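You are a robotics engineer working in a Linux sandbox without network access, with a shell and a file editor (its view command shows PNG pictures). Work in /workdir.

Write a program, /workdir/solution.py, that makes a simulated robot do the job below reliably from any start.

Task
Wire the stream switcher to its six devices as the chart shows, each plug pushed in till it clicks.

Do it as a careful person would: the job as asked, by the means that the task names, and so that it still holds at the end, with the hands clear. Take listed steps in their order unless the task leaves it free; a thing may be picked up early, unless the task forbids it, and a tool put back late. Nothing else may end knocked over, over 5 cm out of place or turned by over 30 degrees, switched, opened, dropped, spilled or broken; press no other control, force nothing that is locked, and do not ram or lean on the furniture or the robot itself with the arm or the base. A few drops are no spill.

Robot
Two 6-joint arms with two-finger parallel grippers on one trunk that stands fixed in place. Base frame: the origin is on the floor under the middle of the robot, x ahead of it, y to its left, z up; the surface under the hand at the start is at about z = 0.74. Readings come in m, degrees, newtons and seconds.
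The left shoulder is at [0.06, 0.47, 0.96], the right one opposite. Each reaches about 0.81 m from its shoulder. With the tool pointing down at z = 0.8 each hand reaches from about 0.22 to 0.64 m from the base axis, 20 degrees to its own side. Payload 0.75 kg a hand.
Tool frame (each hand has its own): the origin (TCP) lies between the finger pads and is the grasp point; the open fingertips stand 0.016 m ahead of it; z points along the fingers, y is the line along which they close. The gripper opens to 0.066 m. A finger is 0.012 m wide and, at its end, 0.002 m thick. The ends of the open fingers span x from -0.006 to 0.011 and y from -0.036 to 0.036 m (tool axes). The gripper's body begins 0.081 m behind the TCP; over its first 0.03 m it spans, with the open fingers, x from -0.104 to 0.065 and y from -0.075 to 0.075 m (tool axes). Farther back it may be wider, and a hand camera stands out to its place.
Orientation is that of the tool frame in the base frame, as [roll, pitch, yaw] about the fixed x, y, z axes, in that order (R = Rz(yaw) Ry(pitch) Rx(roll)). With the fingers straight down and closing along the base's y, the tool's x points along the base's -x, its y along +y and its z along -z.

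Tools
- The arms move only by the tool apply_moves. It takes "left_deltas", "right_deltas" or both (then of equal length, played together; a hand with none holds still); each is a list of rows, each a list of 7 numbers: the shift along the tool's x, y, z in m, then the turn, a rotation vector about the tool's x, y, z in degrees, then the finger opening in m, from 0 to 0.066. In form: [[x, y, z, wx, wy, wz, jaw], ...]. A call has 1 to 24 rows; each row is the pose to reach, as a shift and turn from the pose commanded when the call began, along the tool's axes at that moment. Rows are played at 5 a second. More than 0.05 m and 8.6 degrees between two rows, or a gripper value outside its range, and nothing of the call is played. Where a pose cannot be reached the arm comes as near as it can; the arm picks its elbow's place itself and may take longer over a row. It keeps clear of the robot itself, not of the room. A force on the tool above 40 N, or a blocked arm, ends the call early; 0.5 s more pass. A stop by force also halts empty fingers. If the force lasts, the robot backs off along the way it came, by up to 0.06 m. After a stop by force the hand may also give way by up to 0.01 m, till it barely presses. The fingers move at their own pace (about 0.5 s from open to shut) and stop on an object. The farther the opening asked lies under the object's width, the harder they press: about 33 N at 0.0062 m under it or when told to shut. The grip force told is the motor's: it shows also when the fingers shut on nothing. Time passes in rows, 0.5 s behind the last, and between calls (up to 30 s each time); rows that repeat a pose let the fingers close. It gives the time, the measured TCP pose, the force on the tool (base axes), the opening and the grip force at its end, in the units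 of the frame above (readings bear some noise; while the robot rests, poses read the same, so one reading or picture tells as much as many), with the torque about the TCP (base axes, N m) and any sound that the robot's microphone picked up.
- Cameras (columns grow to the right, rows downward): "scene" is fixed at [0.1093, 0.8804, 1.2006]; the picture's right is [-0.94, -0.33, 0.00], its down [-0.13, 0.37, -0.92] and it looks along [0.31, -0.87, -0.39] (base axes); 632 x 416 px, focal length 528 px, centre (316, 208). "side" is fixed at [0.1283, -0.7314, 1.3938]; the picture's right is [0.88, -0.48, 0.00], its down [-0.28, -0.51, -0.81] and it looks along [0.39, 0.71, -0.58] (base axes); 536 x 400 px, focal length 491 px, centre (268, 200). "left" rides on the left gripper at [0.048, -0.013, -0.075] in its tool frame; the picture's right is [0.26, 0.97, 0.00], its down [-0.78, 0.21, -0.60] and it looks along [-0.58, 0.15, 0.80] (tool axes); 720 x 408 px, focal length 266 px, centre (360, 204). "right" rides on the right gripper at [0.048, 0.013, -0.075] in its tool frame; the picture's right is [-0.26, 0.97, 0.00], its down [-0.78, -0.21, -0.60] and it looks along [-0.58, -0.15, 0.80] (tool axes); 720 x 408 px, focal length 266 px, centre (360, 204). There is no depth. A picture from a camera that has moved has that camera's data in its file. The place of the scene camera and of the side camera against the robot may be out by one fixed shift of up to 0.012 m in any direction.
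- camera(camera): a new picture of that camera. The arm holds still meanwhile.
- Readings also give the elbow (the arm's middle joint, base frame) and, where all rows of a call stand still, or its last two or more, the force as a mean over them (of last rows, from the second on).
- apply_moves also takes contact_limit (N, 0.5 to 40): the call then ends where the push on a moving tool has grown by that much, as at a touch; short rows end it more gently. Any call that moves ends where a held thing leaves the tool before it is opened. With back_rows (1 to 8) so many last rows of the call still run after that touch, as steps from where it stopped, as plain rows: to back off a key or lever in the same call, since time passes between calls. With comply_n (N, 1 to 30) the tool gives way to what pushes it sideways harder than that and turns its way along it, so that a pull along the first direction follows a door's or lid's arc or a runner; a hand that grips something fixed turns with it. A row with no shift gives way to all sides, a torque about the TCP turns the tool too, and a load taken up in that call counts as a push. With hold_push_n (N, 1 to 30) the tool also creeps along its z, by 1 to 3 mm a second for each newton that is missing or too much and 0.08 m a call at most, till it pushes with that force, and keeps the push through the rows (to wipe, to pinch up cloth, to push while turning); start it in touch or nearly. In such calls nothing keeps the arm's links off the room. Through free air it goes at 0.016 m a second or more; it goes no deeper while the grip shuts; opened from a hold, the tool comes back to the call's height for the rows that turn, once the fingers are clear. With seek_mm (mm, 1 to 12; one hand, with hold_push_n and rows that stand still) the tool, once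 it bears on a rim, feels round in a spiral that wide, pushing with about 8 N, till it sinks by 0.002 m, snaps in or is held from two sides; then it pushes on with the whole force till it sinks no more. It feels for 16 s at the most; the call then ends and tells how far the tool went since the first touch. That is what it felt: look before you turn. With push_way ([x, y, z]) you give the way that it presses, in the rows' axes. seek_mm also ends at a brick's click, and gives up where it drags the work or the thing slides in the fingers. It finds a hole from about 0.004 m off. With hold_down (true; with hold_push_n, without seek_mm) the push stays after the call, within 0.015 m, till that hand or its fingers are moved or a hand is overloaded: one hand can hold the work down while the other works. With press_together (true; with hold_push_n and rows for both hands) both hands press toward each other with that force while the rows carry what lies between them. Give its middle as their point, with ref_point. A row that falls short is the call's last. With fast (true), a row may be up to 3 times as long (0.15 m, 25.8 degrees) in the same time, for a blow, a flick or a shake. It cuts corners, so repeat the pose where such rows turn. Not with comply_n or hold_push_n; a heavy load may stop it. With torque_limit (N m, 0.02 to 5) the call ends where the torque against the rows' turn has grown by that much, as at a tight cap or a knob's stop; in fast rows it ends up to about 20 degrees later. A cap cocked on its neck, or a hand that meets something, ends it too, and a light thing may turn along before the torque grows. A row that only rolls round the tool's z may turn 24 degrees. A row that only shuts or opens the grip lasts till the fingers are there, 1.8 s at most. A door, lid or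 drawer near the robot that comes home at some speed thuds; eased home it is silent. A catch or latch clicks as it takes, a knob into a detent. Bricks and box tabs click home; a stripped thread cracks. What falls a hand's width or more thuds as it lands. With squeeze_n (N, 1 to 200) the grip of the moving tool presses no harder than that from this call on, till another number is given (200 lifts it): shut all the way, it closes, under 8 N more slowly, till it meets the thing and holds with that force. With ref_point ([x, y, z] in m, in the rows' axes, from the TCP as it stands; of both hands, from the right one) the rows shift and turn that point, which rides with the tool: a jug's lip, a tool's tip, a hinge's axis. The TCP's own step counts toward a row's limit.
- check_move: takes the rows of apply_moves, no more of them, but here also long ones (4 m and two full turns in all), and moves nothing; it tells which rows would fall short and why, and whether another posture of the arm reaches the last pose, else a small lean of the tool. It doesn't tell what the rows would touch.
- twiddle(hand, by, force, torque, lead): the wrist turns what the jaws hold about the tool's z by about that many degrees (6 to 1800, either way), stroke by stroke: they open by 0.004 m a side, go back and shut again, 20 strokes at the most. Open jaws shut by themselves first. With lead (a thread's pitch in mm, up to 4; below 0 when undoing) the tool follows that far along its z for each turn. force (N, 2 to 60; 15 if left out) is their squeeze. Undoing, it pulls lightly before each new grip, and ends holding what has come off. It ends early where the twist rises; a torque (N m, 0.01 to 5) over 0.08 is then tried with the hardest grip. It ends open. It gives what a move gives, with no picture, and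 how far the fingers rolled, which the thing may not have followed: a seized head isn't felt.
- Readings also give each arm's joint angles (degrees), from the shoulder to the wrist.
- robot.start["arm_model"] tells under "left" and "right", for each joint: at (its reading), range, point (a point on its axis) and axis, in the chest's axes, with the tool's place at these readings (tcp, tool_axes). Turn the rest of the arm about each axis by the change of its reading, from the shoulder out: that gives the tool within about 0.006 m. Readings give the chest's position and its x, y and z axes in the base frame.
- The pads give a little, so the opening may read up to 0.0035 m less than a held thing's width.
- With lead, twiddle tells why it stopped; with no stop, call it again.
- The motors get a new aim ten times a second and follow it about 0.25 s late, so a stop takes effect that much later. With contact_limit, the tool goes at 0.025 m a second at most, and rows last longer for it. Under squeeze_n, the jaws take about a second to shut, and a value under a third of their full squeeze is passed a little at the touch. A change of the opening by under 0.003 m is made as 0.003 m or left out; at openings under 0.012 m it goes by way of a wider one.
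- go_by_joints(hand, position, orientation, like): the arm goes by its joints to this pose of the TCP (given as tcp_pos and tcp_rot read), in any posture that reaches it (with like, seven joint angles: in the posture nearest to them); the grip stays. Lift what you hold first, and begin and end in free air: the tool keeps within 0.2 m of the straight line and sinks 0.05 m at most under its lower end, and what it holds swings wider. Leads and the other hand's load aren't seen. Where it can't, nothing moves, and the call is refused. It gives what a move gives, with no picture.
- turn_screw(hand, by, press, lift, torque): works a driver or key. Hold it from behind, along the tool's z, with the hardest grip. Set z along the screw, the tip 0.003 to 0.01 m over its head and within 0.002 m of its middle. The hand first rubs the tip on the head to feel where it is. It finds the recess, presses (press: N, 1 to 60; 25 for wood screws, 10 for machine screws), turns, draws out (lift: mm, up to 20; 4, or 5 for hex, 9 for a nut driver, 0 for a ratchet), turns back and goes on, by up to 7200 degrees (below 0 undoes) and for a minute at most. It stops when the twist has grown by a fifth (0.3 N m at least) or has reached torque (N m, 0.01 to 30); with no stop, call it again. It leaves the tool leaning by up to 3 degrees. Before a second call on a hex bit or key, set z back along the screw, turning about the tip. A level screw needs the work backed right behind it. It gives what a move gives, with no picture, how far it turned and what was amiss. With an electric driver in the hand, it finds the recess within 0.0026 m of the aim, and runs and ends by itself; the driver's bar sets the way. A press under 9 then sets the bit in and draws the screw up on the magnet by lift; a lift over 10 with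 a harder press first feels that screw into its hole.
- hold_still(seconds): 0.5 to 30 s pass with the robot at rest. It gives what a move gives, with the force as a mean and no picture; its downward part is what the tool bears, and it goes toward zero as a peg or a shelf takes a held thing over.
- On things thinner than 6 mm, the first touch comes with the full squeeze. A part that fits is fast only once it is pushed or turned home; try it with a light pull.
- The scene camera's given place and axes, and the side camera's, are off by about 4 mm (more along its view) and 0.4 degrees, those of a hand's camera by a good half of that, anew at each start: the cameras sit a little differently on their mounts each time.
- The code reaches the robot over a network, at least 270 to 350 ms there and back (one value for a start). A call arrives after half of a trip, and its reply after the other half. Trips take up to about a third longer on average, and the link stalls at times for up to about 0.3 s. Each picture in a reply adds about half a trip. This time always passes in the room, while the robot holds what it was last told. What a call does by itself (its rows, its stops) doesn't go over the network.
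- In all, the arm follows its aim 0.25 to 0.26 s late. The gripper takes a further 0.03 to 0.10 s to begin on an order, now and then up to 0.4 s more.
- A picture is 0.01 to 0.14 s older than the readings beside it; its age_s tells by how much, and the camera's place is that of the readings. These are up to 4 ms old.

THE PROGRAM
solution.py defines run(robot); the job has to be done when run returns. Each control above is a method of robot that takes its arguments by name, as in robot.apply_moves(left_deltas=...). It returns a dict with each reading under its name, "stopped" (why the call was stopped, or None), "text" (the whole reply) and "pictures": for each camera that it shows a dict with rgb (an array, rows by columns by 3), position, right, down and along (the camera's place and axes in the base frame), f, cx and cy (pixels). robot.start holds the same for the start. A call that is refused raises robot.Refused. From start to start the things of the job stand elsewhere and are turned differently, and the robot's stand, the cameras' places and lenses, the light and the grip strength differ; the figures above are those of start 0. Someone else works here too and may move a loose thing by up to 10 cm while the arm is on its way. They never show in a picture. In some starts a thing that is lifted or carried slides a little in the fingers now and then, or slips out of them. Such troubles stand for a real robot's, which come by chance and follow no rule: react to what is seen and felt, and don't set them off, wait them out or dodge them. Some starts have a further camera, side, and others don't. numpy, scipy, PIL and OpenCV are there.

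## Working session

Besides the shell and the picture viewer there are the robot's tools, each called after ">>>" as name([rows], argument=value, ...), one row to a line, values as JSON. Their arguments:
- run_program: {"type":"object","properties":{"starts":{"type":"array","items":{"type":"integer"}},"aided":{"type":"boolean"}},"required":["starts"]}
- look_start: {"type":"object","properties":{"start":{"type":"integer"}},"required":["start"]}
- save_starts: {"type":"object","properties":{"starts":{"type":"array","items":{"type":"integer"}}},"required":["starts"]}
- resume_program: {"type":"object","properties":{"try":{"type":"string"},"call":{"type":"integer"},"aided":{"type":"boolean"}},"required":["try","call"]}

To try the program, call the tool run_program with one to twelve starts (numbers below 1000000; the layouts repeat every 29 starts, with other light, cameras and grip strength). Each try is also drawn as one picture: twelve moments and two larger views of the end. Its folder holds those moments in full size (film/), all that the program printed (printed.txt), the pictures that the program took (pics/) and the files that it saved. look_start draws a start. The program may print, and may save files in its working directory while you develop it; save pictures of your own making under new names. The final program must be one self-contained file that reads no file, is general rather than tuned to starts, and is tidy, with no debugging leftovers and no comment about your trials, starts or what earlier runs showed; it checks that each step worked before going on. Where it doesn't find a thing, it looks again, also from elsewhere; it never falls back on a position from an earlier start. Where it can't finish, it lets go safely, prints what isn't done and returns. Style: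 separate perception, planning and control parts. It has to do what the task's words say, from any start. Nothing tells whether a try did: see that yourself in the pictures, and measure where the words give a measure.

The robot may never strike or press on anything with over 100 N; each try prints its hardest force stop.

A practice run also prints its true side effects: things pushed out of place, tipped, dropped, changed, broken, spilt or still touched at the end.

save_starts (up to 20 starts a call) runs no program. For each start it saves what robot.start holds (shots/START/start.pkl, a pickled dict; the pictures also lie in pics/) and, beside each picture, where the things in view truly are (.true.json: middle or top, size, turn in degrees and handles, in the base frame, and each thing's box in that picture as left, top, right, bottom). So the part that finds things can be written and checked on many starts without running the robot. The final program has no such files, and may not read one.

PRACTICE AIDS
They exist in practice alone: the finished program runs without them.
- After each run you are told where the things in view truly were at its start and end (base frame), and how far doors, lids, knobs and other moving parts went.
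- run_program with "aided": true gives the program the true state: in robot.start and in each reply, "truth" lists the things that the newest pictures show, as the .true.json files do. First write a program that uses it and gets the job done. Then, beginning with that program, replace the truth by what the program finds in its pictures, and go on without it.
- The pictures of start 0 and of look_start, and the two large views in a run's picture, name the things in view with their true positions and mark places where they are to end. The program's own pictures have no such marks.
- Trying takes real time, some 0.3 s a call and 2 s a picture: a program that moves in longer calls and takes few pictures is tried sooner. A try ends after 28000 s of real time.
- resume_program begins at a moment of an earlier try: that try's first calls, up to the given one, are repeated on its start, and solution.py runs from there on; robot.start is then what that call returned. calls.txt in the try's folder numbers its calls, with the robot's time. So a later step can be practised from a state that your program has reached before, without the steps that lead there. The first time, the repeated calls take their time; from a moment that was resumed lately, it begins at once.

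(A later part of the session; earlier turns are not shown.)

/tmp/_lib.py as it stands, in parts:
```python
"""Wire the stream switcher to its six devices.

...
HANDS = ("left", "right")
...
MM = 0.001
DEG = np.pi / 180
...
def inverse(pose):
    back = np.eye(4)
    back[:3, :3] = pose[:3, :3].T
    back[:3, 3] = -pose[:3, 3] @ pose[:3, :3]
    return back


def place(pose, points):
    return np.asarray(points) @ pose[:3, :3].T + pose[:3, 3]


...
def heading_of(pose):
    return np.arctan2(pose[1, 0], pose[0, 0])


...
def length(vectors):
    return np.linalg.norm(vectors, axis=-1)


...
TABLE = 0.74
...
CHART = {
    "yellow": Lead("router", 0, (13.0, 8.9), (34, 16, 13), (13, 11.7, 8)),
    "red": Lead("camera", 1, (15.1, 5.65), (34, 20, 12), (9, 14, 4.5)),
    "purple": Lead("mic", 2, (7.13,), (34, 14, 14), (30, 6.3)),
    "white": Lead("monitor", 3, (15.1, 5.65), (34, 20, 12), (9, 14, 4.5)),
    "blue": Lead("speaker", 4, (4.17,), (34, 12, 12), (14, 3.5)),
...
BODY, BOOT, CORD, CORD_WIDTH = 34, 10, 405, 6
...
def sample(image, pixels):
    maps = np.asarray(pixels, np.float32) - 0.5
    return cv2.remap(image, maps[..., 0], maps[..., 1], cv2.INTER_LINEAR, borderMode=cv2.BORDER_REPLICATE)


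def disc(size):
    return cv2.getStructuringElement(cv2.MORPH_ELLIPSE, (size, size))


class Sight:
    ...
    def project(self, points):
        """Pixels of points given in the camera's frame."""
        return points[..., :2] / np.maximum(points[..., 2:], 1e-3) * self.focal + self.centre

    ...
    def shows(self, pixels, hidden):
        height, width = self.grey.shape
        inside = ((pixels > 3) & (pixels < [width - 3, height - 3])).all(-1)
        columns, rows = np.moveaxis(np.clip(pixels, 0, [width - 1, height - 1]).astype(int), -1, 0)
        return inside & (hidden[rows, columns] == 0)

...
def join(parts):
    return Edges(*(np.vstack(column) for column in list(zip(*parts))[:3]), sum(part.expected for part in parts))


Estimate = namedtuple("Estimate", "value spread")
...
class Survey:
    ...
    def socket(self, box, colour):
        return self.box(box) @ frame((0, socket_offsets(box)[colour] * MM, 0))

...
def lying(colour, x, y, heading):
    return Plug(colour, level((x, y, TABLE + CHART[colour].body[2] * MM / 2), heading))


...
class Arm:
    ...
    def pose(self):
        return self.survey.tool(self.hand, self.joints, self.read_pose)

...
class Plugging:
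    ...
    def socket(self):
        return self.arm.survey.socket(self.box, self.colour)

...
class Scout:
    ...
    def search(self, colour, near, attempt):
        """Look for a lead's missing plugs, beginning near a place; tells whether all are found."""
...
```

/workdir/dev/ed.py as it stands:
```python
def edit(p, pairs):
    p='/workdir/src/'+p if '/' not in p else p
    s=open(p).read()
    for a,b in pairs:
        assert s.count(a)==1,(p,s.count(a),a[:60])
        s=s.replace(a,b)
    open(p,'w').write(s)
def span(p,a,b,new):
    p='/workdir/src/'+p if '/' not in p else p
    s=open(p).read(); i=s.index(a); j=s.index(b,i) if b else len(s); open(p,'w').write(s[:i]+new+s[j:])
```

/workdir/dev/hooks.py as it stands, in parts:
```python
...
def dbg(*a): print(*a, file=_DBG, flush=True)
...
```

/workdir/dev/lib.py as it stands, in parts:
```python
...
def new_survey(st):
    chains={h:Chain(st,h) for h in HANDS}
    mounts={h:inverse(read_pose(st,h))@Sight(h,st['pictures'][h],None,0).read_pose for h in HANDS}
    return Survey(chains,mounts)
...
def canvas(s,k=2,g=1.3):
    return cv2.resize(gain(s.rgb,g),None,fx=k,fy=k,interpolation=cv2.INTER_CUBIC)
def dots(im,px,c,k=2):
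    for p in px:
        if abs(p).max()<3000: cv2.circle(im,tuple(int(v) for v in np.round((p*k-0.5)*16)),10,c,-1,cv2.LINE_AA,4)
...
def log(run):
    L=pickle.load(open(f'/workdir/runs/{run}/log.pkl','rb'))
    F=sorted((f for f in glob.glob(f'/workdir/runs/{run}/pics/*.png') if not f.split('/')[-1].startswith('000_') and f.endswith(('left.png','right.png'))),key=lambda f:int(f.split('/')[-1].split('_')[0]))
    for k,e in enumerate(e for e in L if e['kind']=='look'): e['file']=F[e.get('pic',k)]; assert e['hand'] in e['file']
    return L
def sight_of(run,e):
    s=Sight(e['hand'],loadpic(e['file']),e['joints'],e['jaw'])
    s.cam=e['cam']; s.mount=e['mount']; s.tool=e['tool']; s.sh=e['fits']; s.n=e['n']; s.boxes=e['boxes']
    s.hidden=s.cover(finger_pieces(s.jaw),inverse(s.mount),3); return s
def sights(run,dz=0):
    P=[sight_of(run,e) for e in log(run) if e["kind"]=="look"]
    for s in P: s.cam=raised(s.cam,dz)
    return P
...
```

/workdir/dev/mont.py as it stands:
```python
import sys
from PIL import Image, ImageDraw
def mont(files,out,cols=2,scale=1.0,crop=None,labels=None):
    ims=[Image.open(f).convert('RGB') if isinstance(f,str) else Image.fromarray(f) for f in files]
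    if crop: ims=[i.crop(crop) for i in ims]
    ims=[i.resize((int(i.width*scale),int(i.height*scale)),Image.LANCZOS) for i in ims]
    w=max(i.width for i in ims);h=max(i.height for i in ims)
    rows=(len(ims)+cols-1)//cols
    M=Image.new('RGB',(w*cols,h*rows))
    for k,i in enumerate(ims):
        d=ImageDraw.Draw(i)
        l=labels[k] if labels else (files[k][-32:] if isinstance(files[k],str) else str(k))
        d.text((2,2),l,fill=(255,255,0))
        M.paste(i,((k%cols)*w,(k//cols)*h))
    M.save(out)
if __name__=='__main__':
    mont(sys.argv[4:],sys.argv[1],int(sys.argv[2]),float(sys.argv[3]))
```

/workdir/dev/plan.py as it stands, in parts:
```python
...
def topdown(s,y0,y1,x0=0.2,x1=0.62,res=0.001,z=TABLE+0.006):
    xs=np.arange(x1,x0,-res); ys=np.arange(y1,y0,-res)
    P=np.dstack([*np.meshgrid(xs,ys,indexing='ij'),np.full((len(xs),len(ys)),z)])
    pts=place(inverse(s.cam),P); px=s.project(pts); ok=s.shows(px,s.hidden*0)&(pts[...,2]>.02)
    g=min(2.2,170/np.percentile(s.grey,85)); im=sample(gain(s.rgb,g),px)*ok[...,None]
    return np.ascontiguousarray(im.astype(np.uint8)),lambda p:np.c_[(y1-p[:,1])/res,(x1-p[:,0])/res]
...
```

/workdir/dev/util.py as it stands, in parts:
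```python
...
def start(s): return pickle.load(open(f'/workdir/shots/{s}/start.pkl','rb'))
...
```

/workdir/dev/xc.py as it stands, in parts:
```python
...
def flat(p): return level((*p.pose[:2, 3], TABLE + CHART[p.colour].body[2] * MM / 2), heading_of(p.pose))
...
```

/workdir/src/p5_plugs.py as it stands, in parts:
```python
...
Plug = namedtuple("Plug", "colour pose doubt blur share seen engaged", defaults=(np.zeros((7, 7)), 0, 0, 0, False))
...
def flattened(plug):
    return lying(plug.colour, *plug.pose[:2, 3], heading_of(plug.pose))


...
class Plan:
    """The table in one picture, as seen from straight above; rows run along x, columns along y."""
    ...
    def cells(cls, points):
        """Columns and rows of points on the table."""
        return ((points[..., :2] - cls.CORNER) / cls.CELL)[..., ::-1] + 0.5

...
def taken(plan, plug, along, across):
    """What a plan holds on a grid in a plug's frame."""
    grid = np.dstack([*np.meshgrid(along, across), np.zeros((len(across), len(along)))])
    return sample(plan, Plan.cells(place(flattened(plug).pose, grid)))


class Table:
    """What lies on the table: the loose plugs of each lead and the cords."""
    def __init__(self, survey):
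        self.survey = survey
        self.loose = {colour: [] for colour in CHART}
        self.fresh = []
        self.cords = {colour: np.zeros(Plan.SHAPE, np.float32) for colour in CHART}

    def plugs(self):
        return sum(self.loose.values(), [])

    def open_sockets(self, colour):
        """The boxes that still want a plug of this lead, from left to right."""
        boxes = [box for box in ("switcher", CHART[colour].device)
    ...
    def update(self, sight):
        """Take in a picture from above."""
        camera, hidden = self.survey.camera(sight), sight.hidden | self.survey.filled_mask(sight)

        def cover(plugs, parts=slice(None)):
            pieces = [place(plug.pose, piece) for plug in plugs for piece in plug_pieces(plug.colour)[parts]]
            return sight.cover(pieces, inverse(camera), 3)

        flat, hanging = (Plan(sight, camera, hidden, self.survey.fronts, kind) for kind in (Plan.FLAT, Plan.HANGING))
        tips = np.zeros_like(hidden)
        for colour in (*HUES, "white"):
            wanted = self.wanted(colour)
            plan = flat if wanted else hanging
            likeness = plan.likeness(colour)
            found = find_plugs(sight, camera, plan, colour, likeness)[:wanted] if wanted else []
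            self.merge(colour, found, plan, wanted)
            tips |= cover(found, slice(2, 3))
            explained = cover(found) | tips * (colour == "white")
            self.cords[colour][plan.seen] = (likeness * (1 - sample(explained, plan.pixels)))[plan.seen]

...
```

View /workdir/view/a.png

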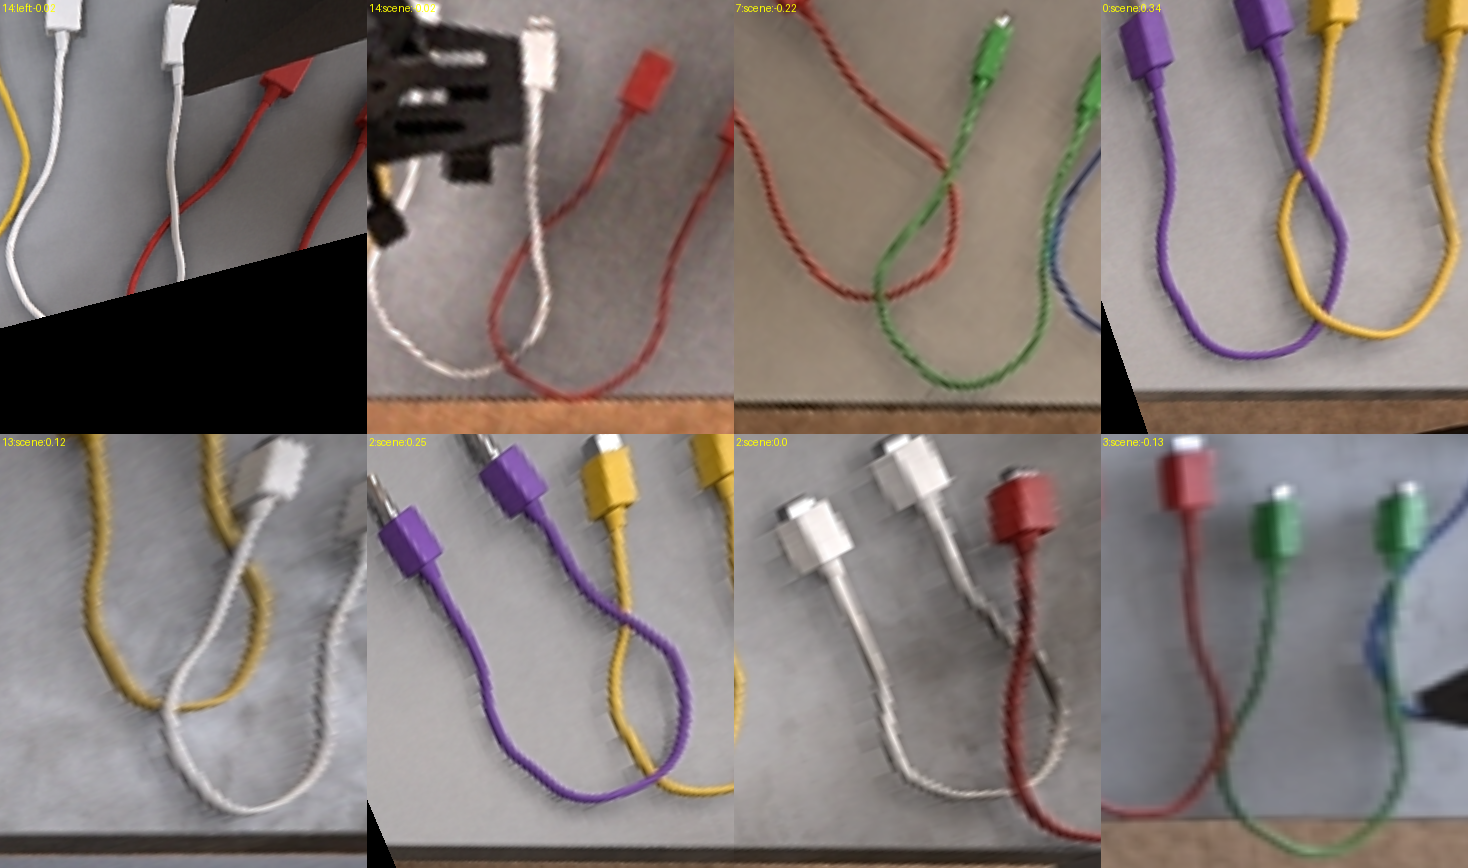

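```bash
cd /workdir; cat runs/01[789]_*/dbg.txt | grep '^!!' | sed -E 's/#[0-9]+ //; s/[ygrwpb]\(.*//; s/\[.*//; s/row [0-9]+.*hand\)//' | cut -c1-70 | sort | uniq -c | sort -rn; echo; dev/sum.sh 017 018 019 | grep -E '^#####|drag|POP' | cut -c1-200 | awk '/^#####/{h=$2; next} {print h, $0}' | grep -v 018_start25
```

```text
     35 !! the plug is not where it was seen
     28 !! stopped in : the force on the tool passed its limit at 40 N (the re
     27 !! something is in the fingers' way
     15 !! the fingers do not hold the cord
     14 !! search white True
     14 !! search red True
     13 !! the fingers do not hold the plug by its sides
      9 !! the plug cannot be pushed home with this grip
      8 !! left in 
      7 !! search yellow True
      6 !! out of reach
      5 !! the robot has let off the push
      5 !! no aside 
      4 !! the plug or its socket cannot be made out
      4 !! the plug lies the other way round
      4 !! stopped in : the force on the tool passed its limit at 41 N (the re
      4 !! search green True
      4 !! search green False
      4 !! lies over
      3 !! stopped in : the force on the tool passed its limit at 42 N (the re
      3 !! search white False
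      3 !! search purple True
      2 !! the plug does not go in
      2 !! the plug cannot be made out in the fingers
      2 !! stopped in : the force on the tool passed its limit at 47 N (the re
      2 !! stopped in : the force on the tool passed its limit at 45 N (the re
      2 !! no route 
      1 !! stopped in : the held thing left the tool; the commanded pose is no
      1 !! stopped in : the force on the tool passed its limit at 49 N (the re
      1 !! stopped in : the force on the tool passed its limit at 46 N (the re
      1 !! stopped in : the force on the tool passed its limit at 43 N (the re
      1 !! stopped in : the arm was blocked; the commanded pose is now the mea
      1 !! search red False
      1 !! another lead is caught between the fingers

017_start14 #375 drag w(401,34,-93) z746 s0.00 l lean25 back0 w(369,66,-23)|
017_start14 #593 drag y(487,139,14) z746 s0.00 l lean25 back0 y(395,164,-7)|
017_start14 #686 router y(547,174,-13) z746 l lean25 back24 gap4| POP h0 SNAP20 !! #762 search red True
017_start22 #410 drag r(478,-29,15) z746 s0.00 r lean25 back0 gap2 r(386,-54,7)|
017_start23 #614 drag g(411,91,-48) z746 s0.00 l lean25 back0 g(319,116,-7)| !! #622 the fingers do not hold the cord
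017_start23 #649 drag g(429,75,-52) z746 s0.00 l lean25 back0 gap4 g(347,27,15)| !! #659 the fingers do not hold the cord !! #668 search green True
017_start23 #738 drag g(392,-19,96) z746 s0.00 r lean25 back0 g(360,-51,26)|
017_start23 #771 drag g(365,-75,42) z746 s0.00 r lean25 back0 g(322,-86,7)|
017_start7 #109 drag w(436,-30,58) z746 s0.00 r lean25 back0 w(397,-52,15)|
017_start7 #457 drag r(458,4,14) z746 s0.00 l lean25 back0 r(413,4,0)|
017_start7 #605 drag g(412,-257,1) z746 s0.00 r lean25 back0 gap4 g(367,-257,0)|
018_start29 #307 drag w(525,-83,-32) z746 s0.00 r lean40 back0 w(480,-83,0)| !! #312 the fingers do not hold the cord !! #319 no route w(519,-164,-147) 0
018_start29 #369 drag w(516,-70,-39) z746 s0.00 l lean40 back0 w(472,-58,-7)|
018_start29 #386 drag w(464,-53,14) z746 s0.00 r lean25 back0 w(440,-145,38)|
018_start29 #588 drag y(484,217,45) z746 s0.00 l lean25 back0 y(445,194,15)|
018_start29 #1042 drag w(477,91,38) z746 s0.00 l lean25 back0 gap2 w(385,66,7)| !! #1051 the fingers do not hold the cord
018_start29 #1095 drag w(428,20,4) z746 s0.00 l lean25 back0 w(383,20,0)|
018_start30 #348 drag p(396,-70,-17) z747 s0.00 l lean25 back0 p(357,-48,-15)|
018_start30 #701 drag r(485,-82,-74) z746 s0.00 l lean40 back0 gap2 r(403,-35,-15)| POP !! #713 something is in the fingers' way
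018_start30 #741 drag r(482,-60,-75) z746 s0.00 l lean40 back0 r(387,-60,-5)| !! #751 something is in the fingers' way
018_start31 #484 drag r(471,1,13) z746 s0.00 r lean25 back0 r(426,1,0)|
018_start33 #574 spot y(494,540,5) z749 l lean19 back12 y(480,556,0)| !! #588 STOP the force on the tool passed its limit at 40 N (t POP !! #591 STOP the force on the tool passed its limit at 40 N (t
018_start33 #882 drag y(461,240,-63) z746 s0.00 l lean25 back0 y(393,258,-7)|
018_start33 #1075 spot y(484,539,10) z749 s0.98 l lean13 back24 y(481,556,0)| POP !! #1130 search yellow True
018_start33 #1281 spot y(483,539,11) z749 l lean13 back24 y(481,556,0)| POP !! #1335 search yellow True
018_start33 #1396 spot y(479,536,13) z749 l lean13 back24 y(480,268,20)| POP !! #1407 the fingers do not hold the plug by its sides
018_start33 #1538 drag r(491,269,13) z746 s0.00 l lean25 back0 r(446,269,0)| !! #1544 the fingers do not hold the cord
018_start34 #403 drag r(504,-194,-2) z746 s0.00 r lean25 back0 r(434,-194,0)|
018_start37 #301 drag w(474,135,54) z746 s0.00 l lean25 back0 gap2 w(379,135,0)|
018_start37 #652 camera r(495,49,13) z746 l lean28 back12 gap2 pull10| POP h0 !! #699 STOP the force on the tool passed its limit at 42 N (t !! #714 STOP the force on the tool passed its limit at 49 N (t !! #714 
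018_start42 #90 drag w(403,15,-16) z746 s0.00 l lean25 back0 gap4 w(371,47,-23)|
018_start42 #478 router y(509,192,17) z746 l gap4| POP h0 SNAP7
019_start25 #279 drag w(444,237,58) z746 s0.00 l lean25 back0 gap4 w(353,213,7)|
019_start25 #290 drag w(360,205,61) z746 s0.00 l lean25 back0 w(328,173,23)|
019_start25 #540 router y(499,245,46) z746 l lean22 gap2| POP h0 SNAP23
019_start25 #708 drag w(532,5,-48) z746 s0.00 l lean40 back0 w(489,-7,7)| !! #719 the fingers do not hold the cord
019_start25 #845 drag r(450,200,-53) z746 s0.00 l lean25 back0 r(390,235,-15)|
019_start25 #939 spot b(487,-118,3) z746 r b(450,35,0)| POP
019_start29 #382 drag y(464,202,45) z746 s0.00 l lean25 back0 y(432,170,23)|
019_start36 #477 drag r(449,-117,49) z746 s0.00 r lean25 back0 r(381,-135,7)| !! #482 the fingers do not hold the cord
019_start36 #489 drag r(500,-82,22) z746 s0.00 r lean25 back0 gap2 r(408,-57,-7)| !! #497 something is in the fingers' way !! #545 search red False
019_start38 #215 drag b(440,-228,4) z746 s0.00 r lean25 back0 b(345,-228,0)|
019_start39 #525 drag r(462,115,5) z746 s0.00 l lean25 back0 r(417,115,0)|
019_start42 #110 drag w(404,14,-17) z746 s0.00 l lean25 back0 gap4 w(372,46,-23)|
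019_start43 #647 drag w(444,29,-71) z746 s0.00 l lean25 back0 w(405,52,-15)| !! #656 the fingers do not hold the cord !! #678 search white True
019_start43 #716 drag y(506,152,14) z746 s0.00 l lean25 back0 y(436,152,0)|
019_start43 #727 drag y(448,148,14) z746 s0.00 l lean25 back0 gap2 y(365,196,-15)| !! #735 something is in the fingers' way
019_start43 #759 drag y(428,204,5) z746 s0.00 l lean25 back0 y(361,222,-7)|
019_start43 #886 drag w(419,42,-74) z746 s0.00 l lean25 back0 w(380,64,-15)|
019_start43 #983 drag w(466,11,98) z746 s0.00 r lean25 back0 w(384,-37,28)| !! #995 the fingers do not hold the cord !! #1036 search white False !! #1072 search white False
```

```bash
cd /workdir/dev; cat > t36.py <<'P'
from lib import *
import re
def drags(pats):
    for d in sorted(sum((glob.glob(f'/workdir/runs/{p}*') for p in pats),[])):
        run=d.split('/')[-1]; T=open(d+'/dbg.txt').read()
        if run=='018_start25': continue
        for m in re.finditer(r'== #(\d+) drag (\w)\((-?\d+),(-?\d+),(-?\d+)\)(.*?)(?=\n  map|\n\?\?|\Z)',T,re.S):
            body=m.group(6); w=re.findall(r' w(-?\d+\.\d)',body)
            yield run,int(m.group(1)),next(c for c in CHART if c[0]==m.group(2)),int(m.group(3))*MM,int(m.group(4))*MM,int(m.group(5))*DEG,('!!' in body),min(map(float,w))
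if __name__=='__main__':
  ims=[];lb=[]
  for run,n,c,x,y,h,bad,w in drags(['017','018','019']):
    if not bad: continue
    L=[e for e in log(run) if e['kind']=='look' and e['n']>n]
    e=next(e for e in L if abs(e['jaw'])<.03); s=sight_of(run,e)
    g=min(2.2,170/np.percentile(s.grey,85)); im=canvas(s,1,g)
    p=lying(c,x,y,h); pts=place(p.pose,np.outer(np.linspace(-.01,.01,9),(1,0,0))); pts[:,2]=TABLE+.003
    px=s.project(place(inverse(s.cam),pts)); dots(im,px,(0,255,255),1); u,v=px[4].astype(int)
    im=cv2.copyMakeBorder(im,100,100,100,100,0); crop=im[v+10:v+190,u+10:u+190][::-1,::-1]
    ims.append(cv2.resize(crop,None,fx=1.7,fy=1.7,interpolation=cv2.INTER_CUBIC)); lb.append(f'{run} {n} {c[0]} w{w}')
  mont(ims,'/workdir/view/a.png',5,1,labels=lb)
P
python3 t36.py
```

```text
(no output)
```

View /workdir/view/a.png

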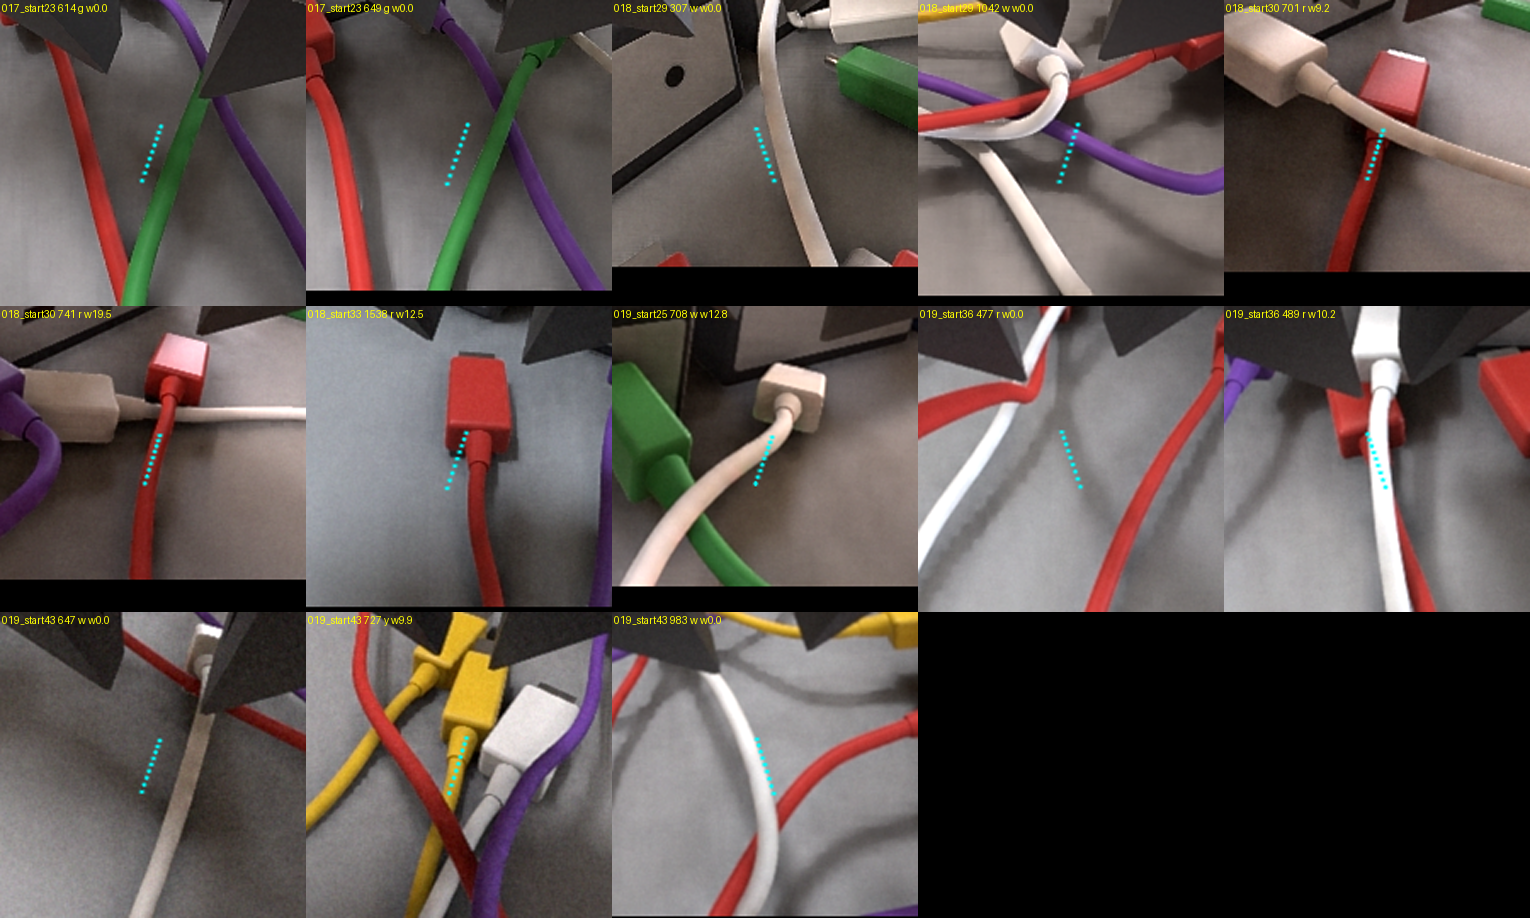

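```bash
cd /workdir/dev; cat > t37.py <<'P'
from lib import *
import re
from plan import topdown
ims=[];lb=[]
for d in sorted(glob.glob('/workdir/runs/01[789]_*')):
    run=d.split('/')[-1]; T=open(d+'/dbg.txt').read()
    if run in('018_start25',): continue
    sw=eval(re.search(r'boxes (.*)',T).group(1))['switcher']
    steps=[(m.start(),m.group(1),m.group(2)) for m in re.finditer(r'== #\d+ (\w+) (\w)\(',T)]
    order=''.join(dict.fromkeys(c for _,b,c in steps if b not in('spot','drag')))
    first='w' if order.index('w')<order.index('r') else 'r'; other='r' if first=='w' else 'w'
    pos=[p for p,b,c in steps if c==first and b not in('spot','drag')]
    last=[p for p in pos if p<min([q for q,b,c in steps if c==other and b not in('spot','drag')])][-1]
    line=T[:last].rsplit('  map',1)[1].split('\n')[0]
    ys=[int(int(y)-sw[1]) for y in re.findall(other+r'\(\d+,(-?\d+),',line)]
    ms=list(re.finditer(r'\?\?  #(\d+) swi w',T))
    print(run,order,first,sorted(ys),'POP' if 'pop' in T else '')
    if not ms: continue
    n=int(ms[-1].group(1)); e=next(e for e in log(run) if e['kind']=='look' and e['n']>=n); s=sight_of(run,e)
    im,_=topdown(s,sw[1]*MM-.13,sw[1]*MM+.17,sw[0]*MM-.2,sw[0]*MM,.0012); ims.append(im); lb.append(f"{run[1:3]}_{run[9:]} {first}{sorted(ys)}")
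mont(ims,'/workdir/view/a.png',6,1,labels=lb)
P
python3 t37.py
```

```text
017_start10 wpyrbg w [-87, 4] 
017_start11 wpyrbg w [-106, -105] 
017_start12 gwpyrb w [-129, -60] 
017_start14 rbgpyw r [18, 46] POP
017_start16 wpyrbg w [-113, -81] 
017_start18 wpyrbg w [-106, -64] 
017_start19 wpyrbg w [-139, -101] 
017_start21 wpyrbg w [-104, -61] 
017_start22 wpyrbg w [-132, -78] 
017_start23 wpyrbg w [-94, -64] 
017_start6 wpyrbg w [-85, 42] 
017_start7 wpyrbg w [-72, 28] 
018_start26 wpyrbg w [-115, -58] 
018_start28 wpyrgb w [-139, -74] 
018_start29 wpyrbg w [-112, -68] 
018_start30 wpyrbg w [-90, 18] POP
018_start31 wpyrbg w [-72, 15] 
018_start32 gwpyrb w [-97, -71] 
018_start33 wpyrgb w [-135, -66] POP
018_start34 wpyrbg w [-145, -76] 
018_start37 gwpyrb w [-69] POP
018_start42 wrpybg w [57] POP
018_start53 rbgwpy r [14, 107] 
019_start25 gwpyrb w [-72, 63] POP
019_start29 wpyrbg w [-96, -71] 
019_start33 wpyrgb w [-134, -65] 
019_start35 wpyrbg w [-86, 15] 
019_start36 wpyrbg w [-67, 97] 
019_start38 rbgwpy r [-1, 110] 
019_start39 wpyrbg w [-87, 10] 
019_start40 wpyrbg w [-104, -100] 
019_start41 gwpyrb w [-121, -5] 
019_start42 wrpybg w [16, 54] 
019_start43 rbgpyw r [195] 
019_start44 wpyrbg w [-84, -6] 
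```

View /workdir/view/a.png

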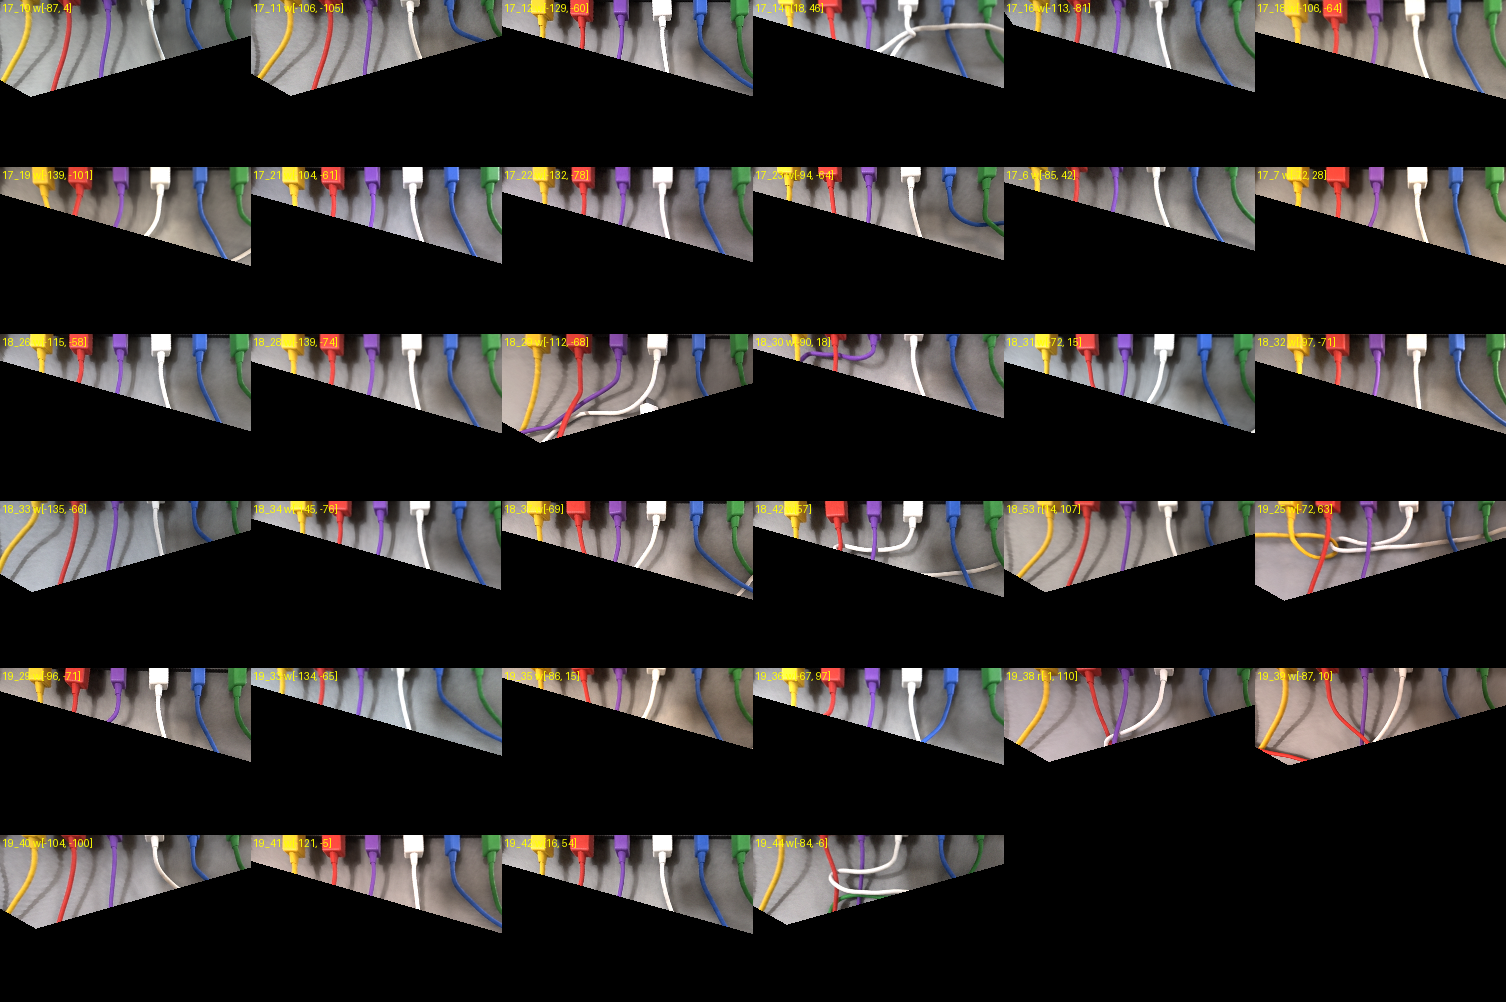

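```bash
cd /workdir; python3 - <<'P'
import sys; sys.path.insert(0,'dev')
from ed import *
edit('p5_plugs.py',[("""        self.fresh = []
        self.cords = {colour: np.zeros(Plan.SHAPE, np.float32) for colour in CHART}
""","""        self.cords = {colour: np.zeros(Plan.SHAPE, np.float32) for colour in CHART}
        self.fresh, self.seen = [], np.zeros(Plan.SHAPE, bool)

    def doubt_all(self):
        \"\"\"Note that anything may have moved since it was seen.\"\"\"
        self.fresh, self.seen = [], np.zeros(Plan.SHAPE, bool)
"""),
("""        tips = np.zeros_like(hidden)
""","""        tips, self.seen = np.zeros_like(hidden), self.seen | flat.seen
""")])
s=open('src/p5_plugs.py').read()
s+='''

# ---------------------------------------------------------------- perception: cords
# A cord is a list of knots. A knot's place is a plug-like frame on the cord that heads for the plug
# from whose front its distance is counted.

Knot = namedtuple("Knot", "distance place")
KNOT_PITCH = 10 * MM


def trace_cord(table, plug):
    """Follow a plug's cord over its whole length, on the best guess where it is hidden."""
    own = table.cords[plug.colour] * table.seen
    others = np.max([cords for colour, cords in table.cords.items() if colour != plug.colour], 0)
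    hidden = np.maximum(cv2.dilate(others, disc(3)), ~table.seen)
    worth = np.maximum(2 * cv2.GaussianBlur(own, (0, 0), 1) - 0.8, 0.9 * hidden - 0.8)
    turns, asides = np.arange(-32, 33, 8) * DEG, np.arange(-12, 13, 2) * MM
    starts = place(flattened(plug).pose, [(-(BODY + BOOT - 1) * MM, aside, 0) for aside in asides])
    paths = np.c_[starts[:, :2], np.full(len(starts), heading_of(plug.pose))][:, None]
    scores = -(asides / (12 * MM if plug.engaged else 3 * MM)) ** 2
    for _ in range(round(CORD * MM / KNOT_PITCH)):
        ends, bends = np.repeat(paths[:, -1], len(turns), 0), np.tile(turns, len(paths))
        ends[:, 2] += bends
        steps = -KNOT_PITCH * np.c_[np.cos(ends[:, 2]), np.sin(ends[:, 2])]
        along = ends[:, None, :2] + steps[:, None] * [[1 / 3], [2 / 3], [1]]
        ends[:, :2] += steps
        scores = np.repeat(scores, len(turns)) + sample(worth, Plan.cells(along)).mean(1) - 1.5 * bends ** 2
        best = np.argsort(-scores)
        _, distinct = np.unique(np.round(ends[best] / (2.5 * MM, 2.5 * MM, 16 * DEG)), axis=0, return_index=True)
        best = best[np.sort(distinct)[:400]]
        paths, scores = np.hstack([paths[best // len(turns)], ends[best, None]]), scores[best]
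    return [Knot((BODY + BOOT - 1) * MM + k * KNOT_PITCH, lying(plug.colour, *end)) for k, end in enumerate(paths[0])]


def is_visible(table, knot):
    cords = table.cords[knot.place.colour] * table.seen
    return taken(cords, knot.place, np.arange(-4, 5) * MM, np.arange(-2, 3) * MM).mean() > 0.4


def passes_under(table, cord, other):
    """The distances along a cord at which it is seen to pass under another lead's."""
    own, top = (table.cords[colour] * table.seen for colour in (cord[0].place.colour, other))
    along, distances = np.arange(KNOT_PITCH - MM, -MM / 2, -MM), []
    for knot in cord[1:]:
        cover = (taken(top, knot.place, along, np.arange(-1, 2) * MM).mean(0)
                 - taken(own, knot.place, along, np.arange(-3, 4) * MM).max(0))
        distances += list(knot.distance - along[cover > 0.25])
    return [last for last, following in zip(distances, distances[1:] + [np.inf]) if following > last + 12 * MM]
'''
open('src/p5_plugs.py','w').write(s)
P
cd dev; cat >> lib.py <<'P'
import re
def table_at(run,n,L=None):
    """table from the scans between the step before call n and call n"""
    L=L or [e for e in log(run) if e['kind']=='look']; T=open(f'/workdir/runs/{run}/dbg.txt').read()
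    last=max([0]+[int(m) for m in re.findall(r'== #(\d+)',T) if int(m)<n])
    es=[e for e in L if last<e['n']<=n and e.get('scan')]
    S=new_survey(start(int(run.split('start')[1])%29)); e=next((x for x in L if x['n']>es[-1]['n']),es[-1])
    S.estimate=Estimate(*[x.copy() for x in e['before']]); S.known=list(e['known']); S.locked=set(HANDS); S.filled=set(es[-1]['filled'])
    S.camera=lambda s,state=None: s.cam; tb=Table(S); tb.sights=[]
    for e in es: s=sight_of(run,e); tb.update(s); tb.sights.append(s)
    return tb
def table_image(tb,y0,y1,x0=.22,x1=.58,res=.001):
    from plan import topdown
    out=None
    for s in tb.sights:
        im,to=topdown(s,y0,y1,x0,x1,res,TABLE+.008)
        xs=np.arange(x1,x0,-res); ys=np.arange(y1,y0,-res); P=np.dstack([*np.meshgrid(xs,ys,indexing='ij'),np.full((len(xs),len(ys)),TABLE+.008)])
        pts=place(inverse(s.cam),P); ok=s.shows(s.project(pts),s.hidden)&(pts[...,2]>.03)&(length(pts)<.42)
        out=im*ok[...,None] if out is None else np.where(ok[...,None],im,out)
    return np.ascontiguousarray(out.astype(np.uint8)),to
def draw_cord(im,to,tb,cord):
    for k in cord:
        q=to(k.place.pose[None,:3,3])[0]; cv2.circle(im,(int(q[0]),int(q[1])),2,(0,255,255) if is_visible(tb,k) else (255,0,255),-1)
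P
cat > t38.py <<'P'
from lib import *
ims=[];lb=[]
for arg in sys.argv[1:]:
    run,n,c=arg.split(':'); run=run.replace('_','_start'); tb=table_at(run,int(n)); colour=next(x for x in CHART if x[0]==c[0])
    if c.endswith('s') or not tb.loose[colour]:
        box=next(b for b,x in tb.survey.filled if x==colour); plug=Plug(colour,tb.survey.socket(box,colour),engaged=True)
    else: plug=tb.loose[colour][0]
    t=time.time(); cord=trace_cord(tb,plug); t=time.time()-t
    y=np.mean([k.place.pose[1,3] for k in cord]); im,to=table_image(tb,y-.25,y+.25); draw_cord(im,to,tb,cord)
    print(arg,f'{t:.2f}s',{o[0]:[round(d*1e3) for d in passes_under(tb,cord,o)] for o in CHART if o!=colour and passes_under(tb,cord,o)})
    ims.append(im); lb.append(arg)
mont(ims,'/workdir/view/a.png',3,1,labels=lb)
P
python3 t38.py 019_44:740:g 019_44:778:g 019_43:1036:w 019_43:1072:w 019_44:659:g 019_36:545:r 019_44:460:r 017_14:567:w 018_42:478:y
```

```text
019_44:740:g 0.11s {'r': [317], 'w': [62, 437], 'b': [106]}
019_44:778:g 0.11s {'r': [319], 'w': [66, 91, 443], 'b': [94]}
019_43:1036:w 0.10s {'y': [420], 'r': [443], 'p': [286, 407]}
019_43:1072:w 0.10s {'r': [293, 433], 'p': [281, 410]}
019_44:659:g 0.10s {'r': [324], 'w': [443], 'b': [72]}
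019_36:545:r 0.10s {}
019_44:460:r 0.10s {'g': [125]}
017_14:567:w 0.10s {'r': [118], 'p': [97, 299]}
018_42:478:y 0.10s {'r': [52]}
```

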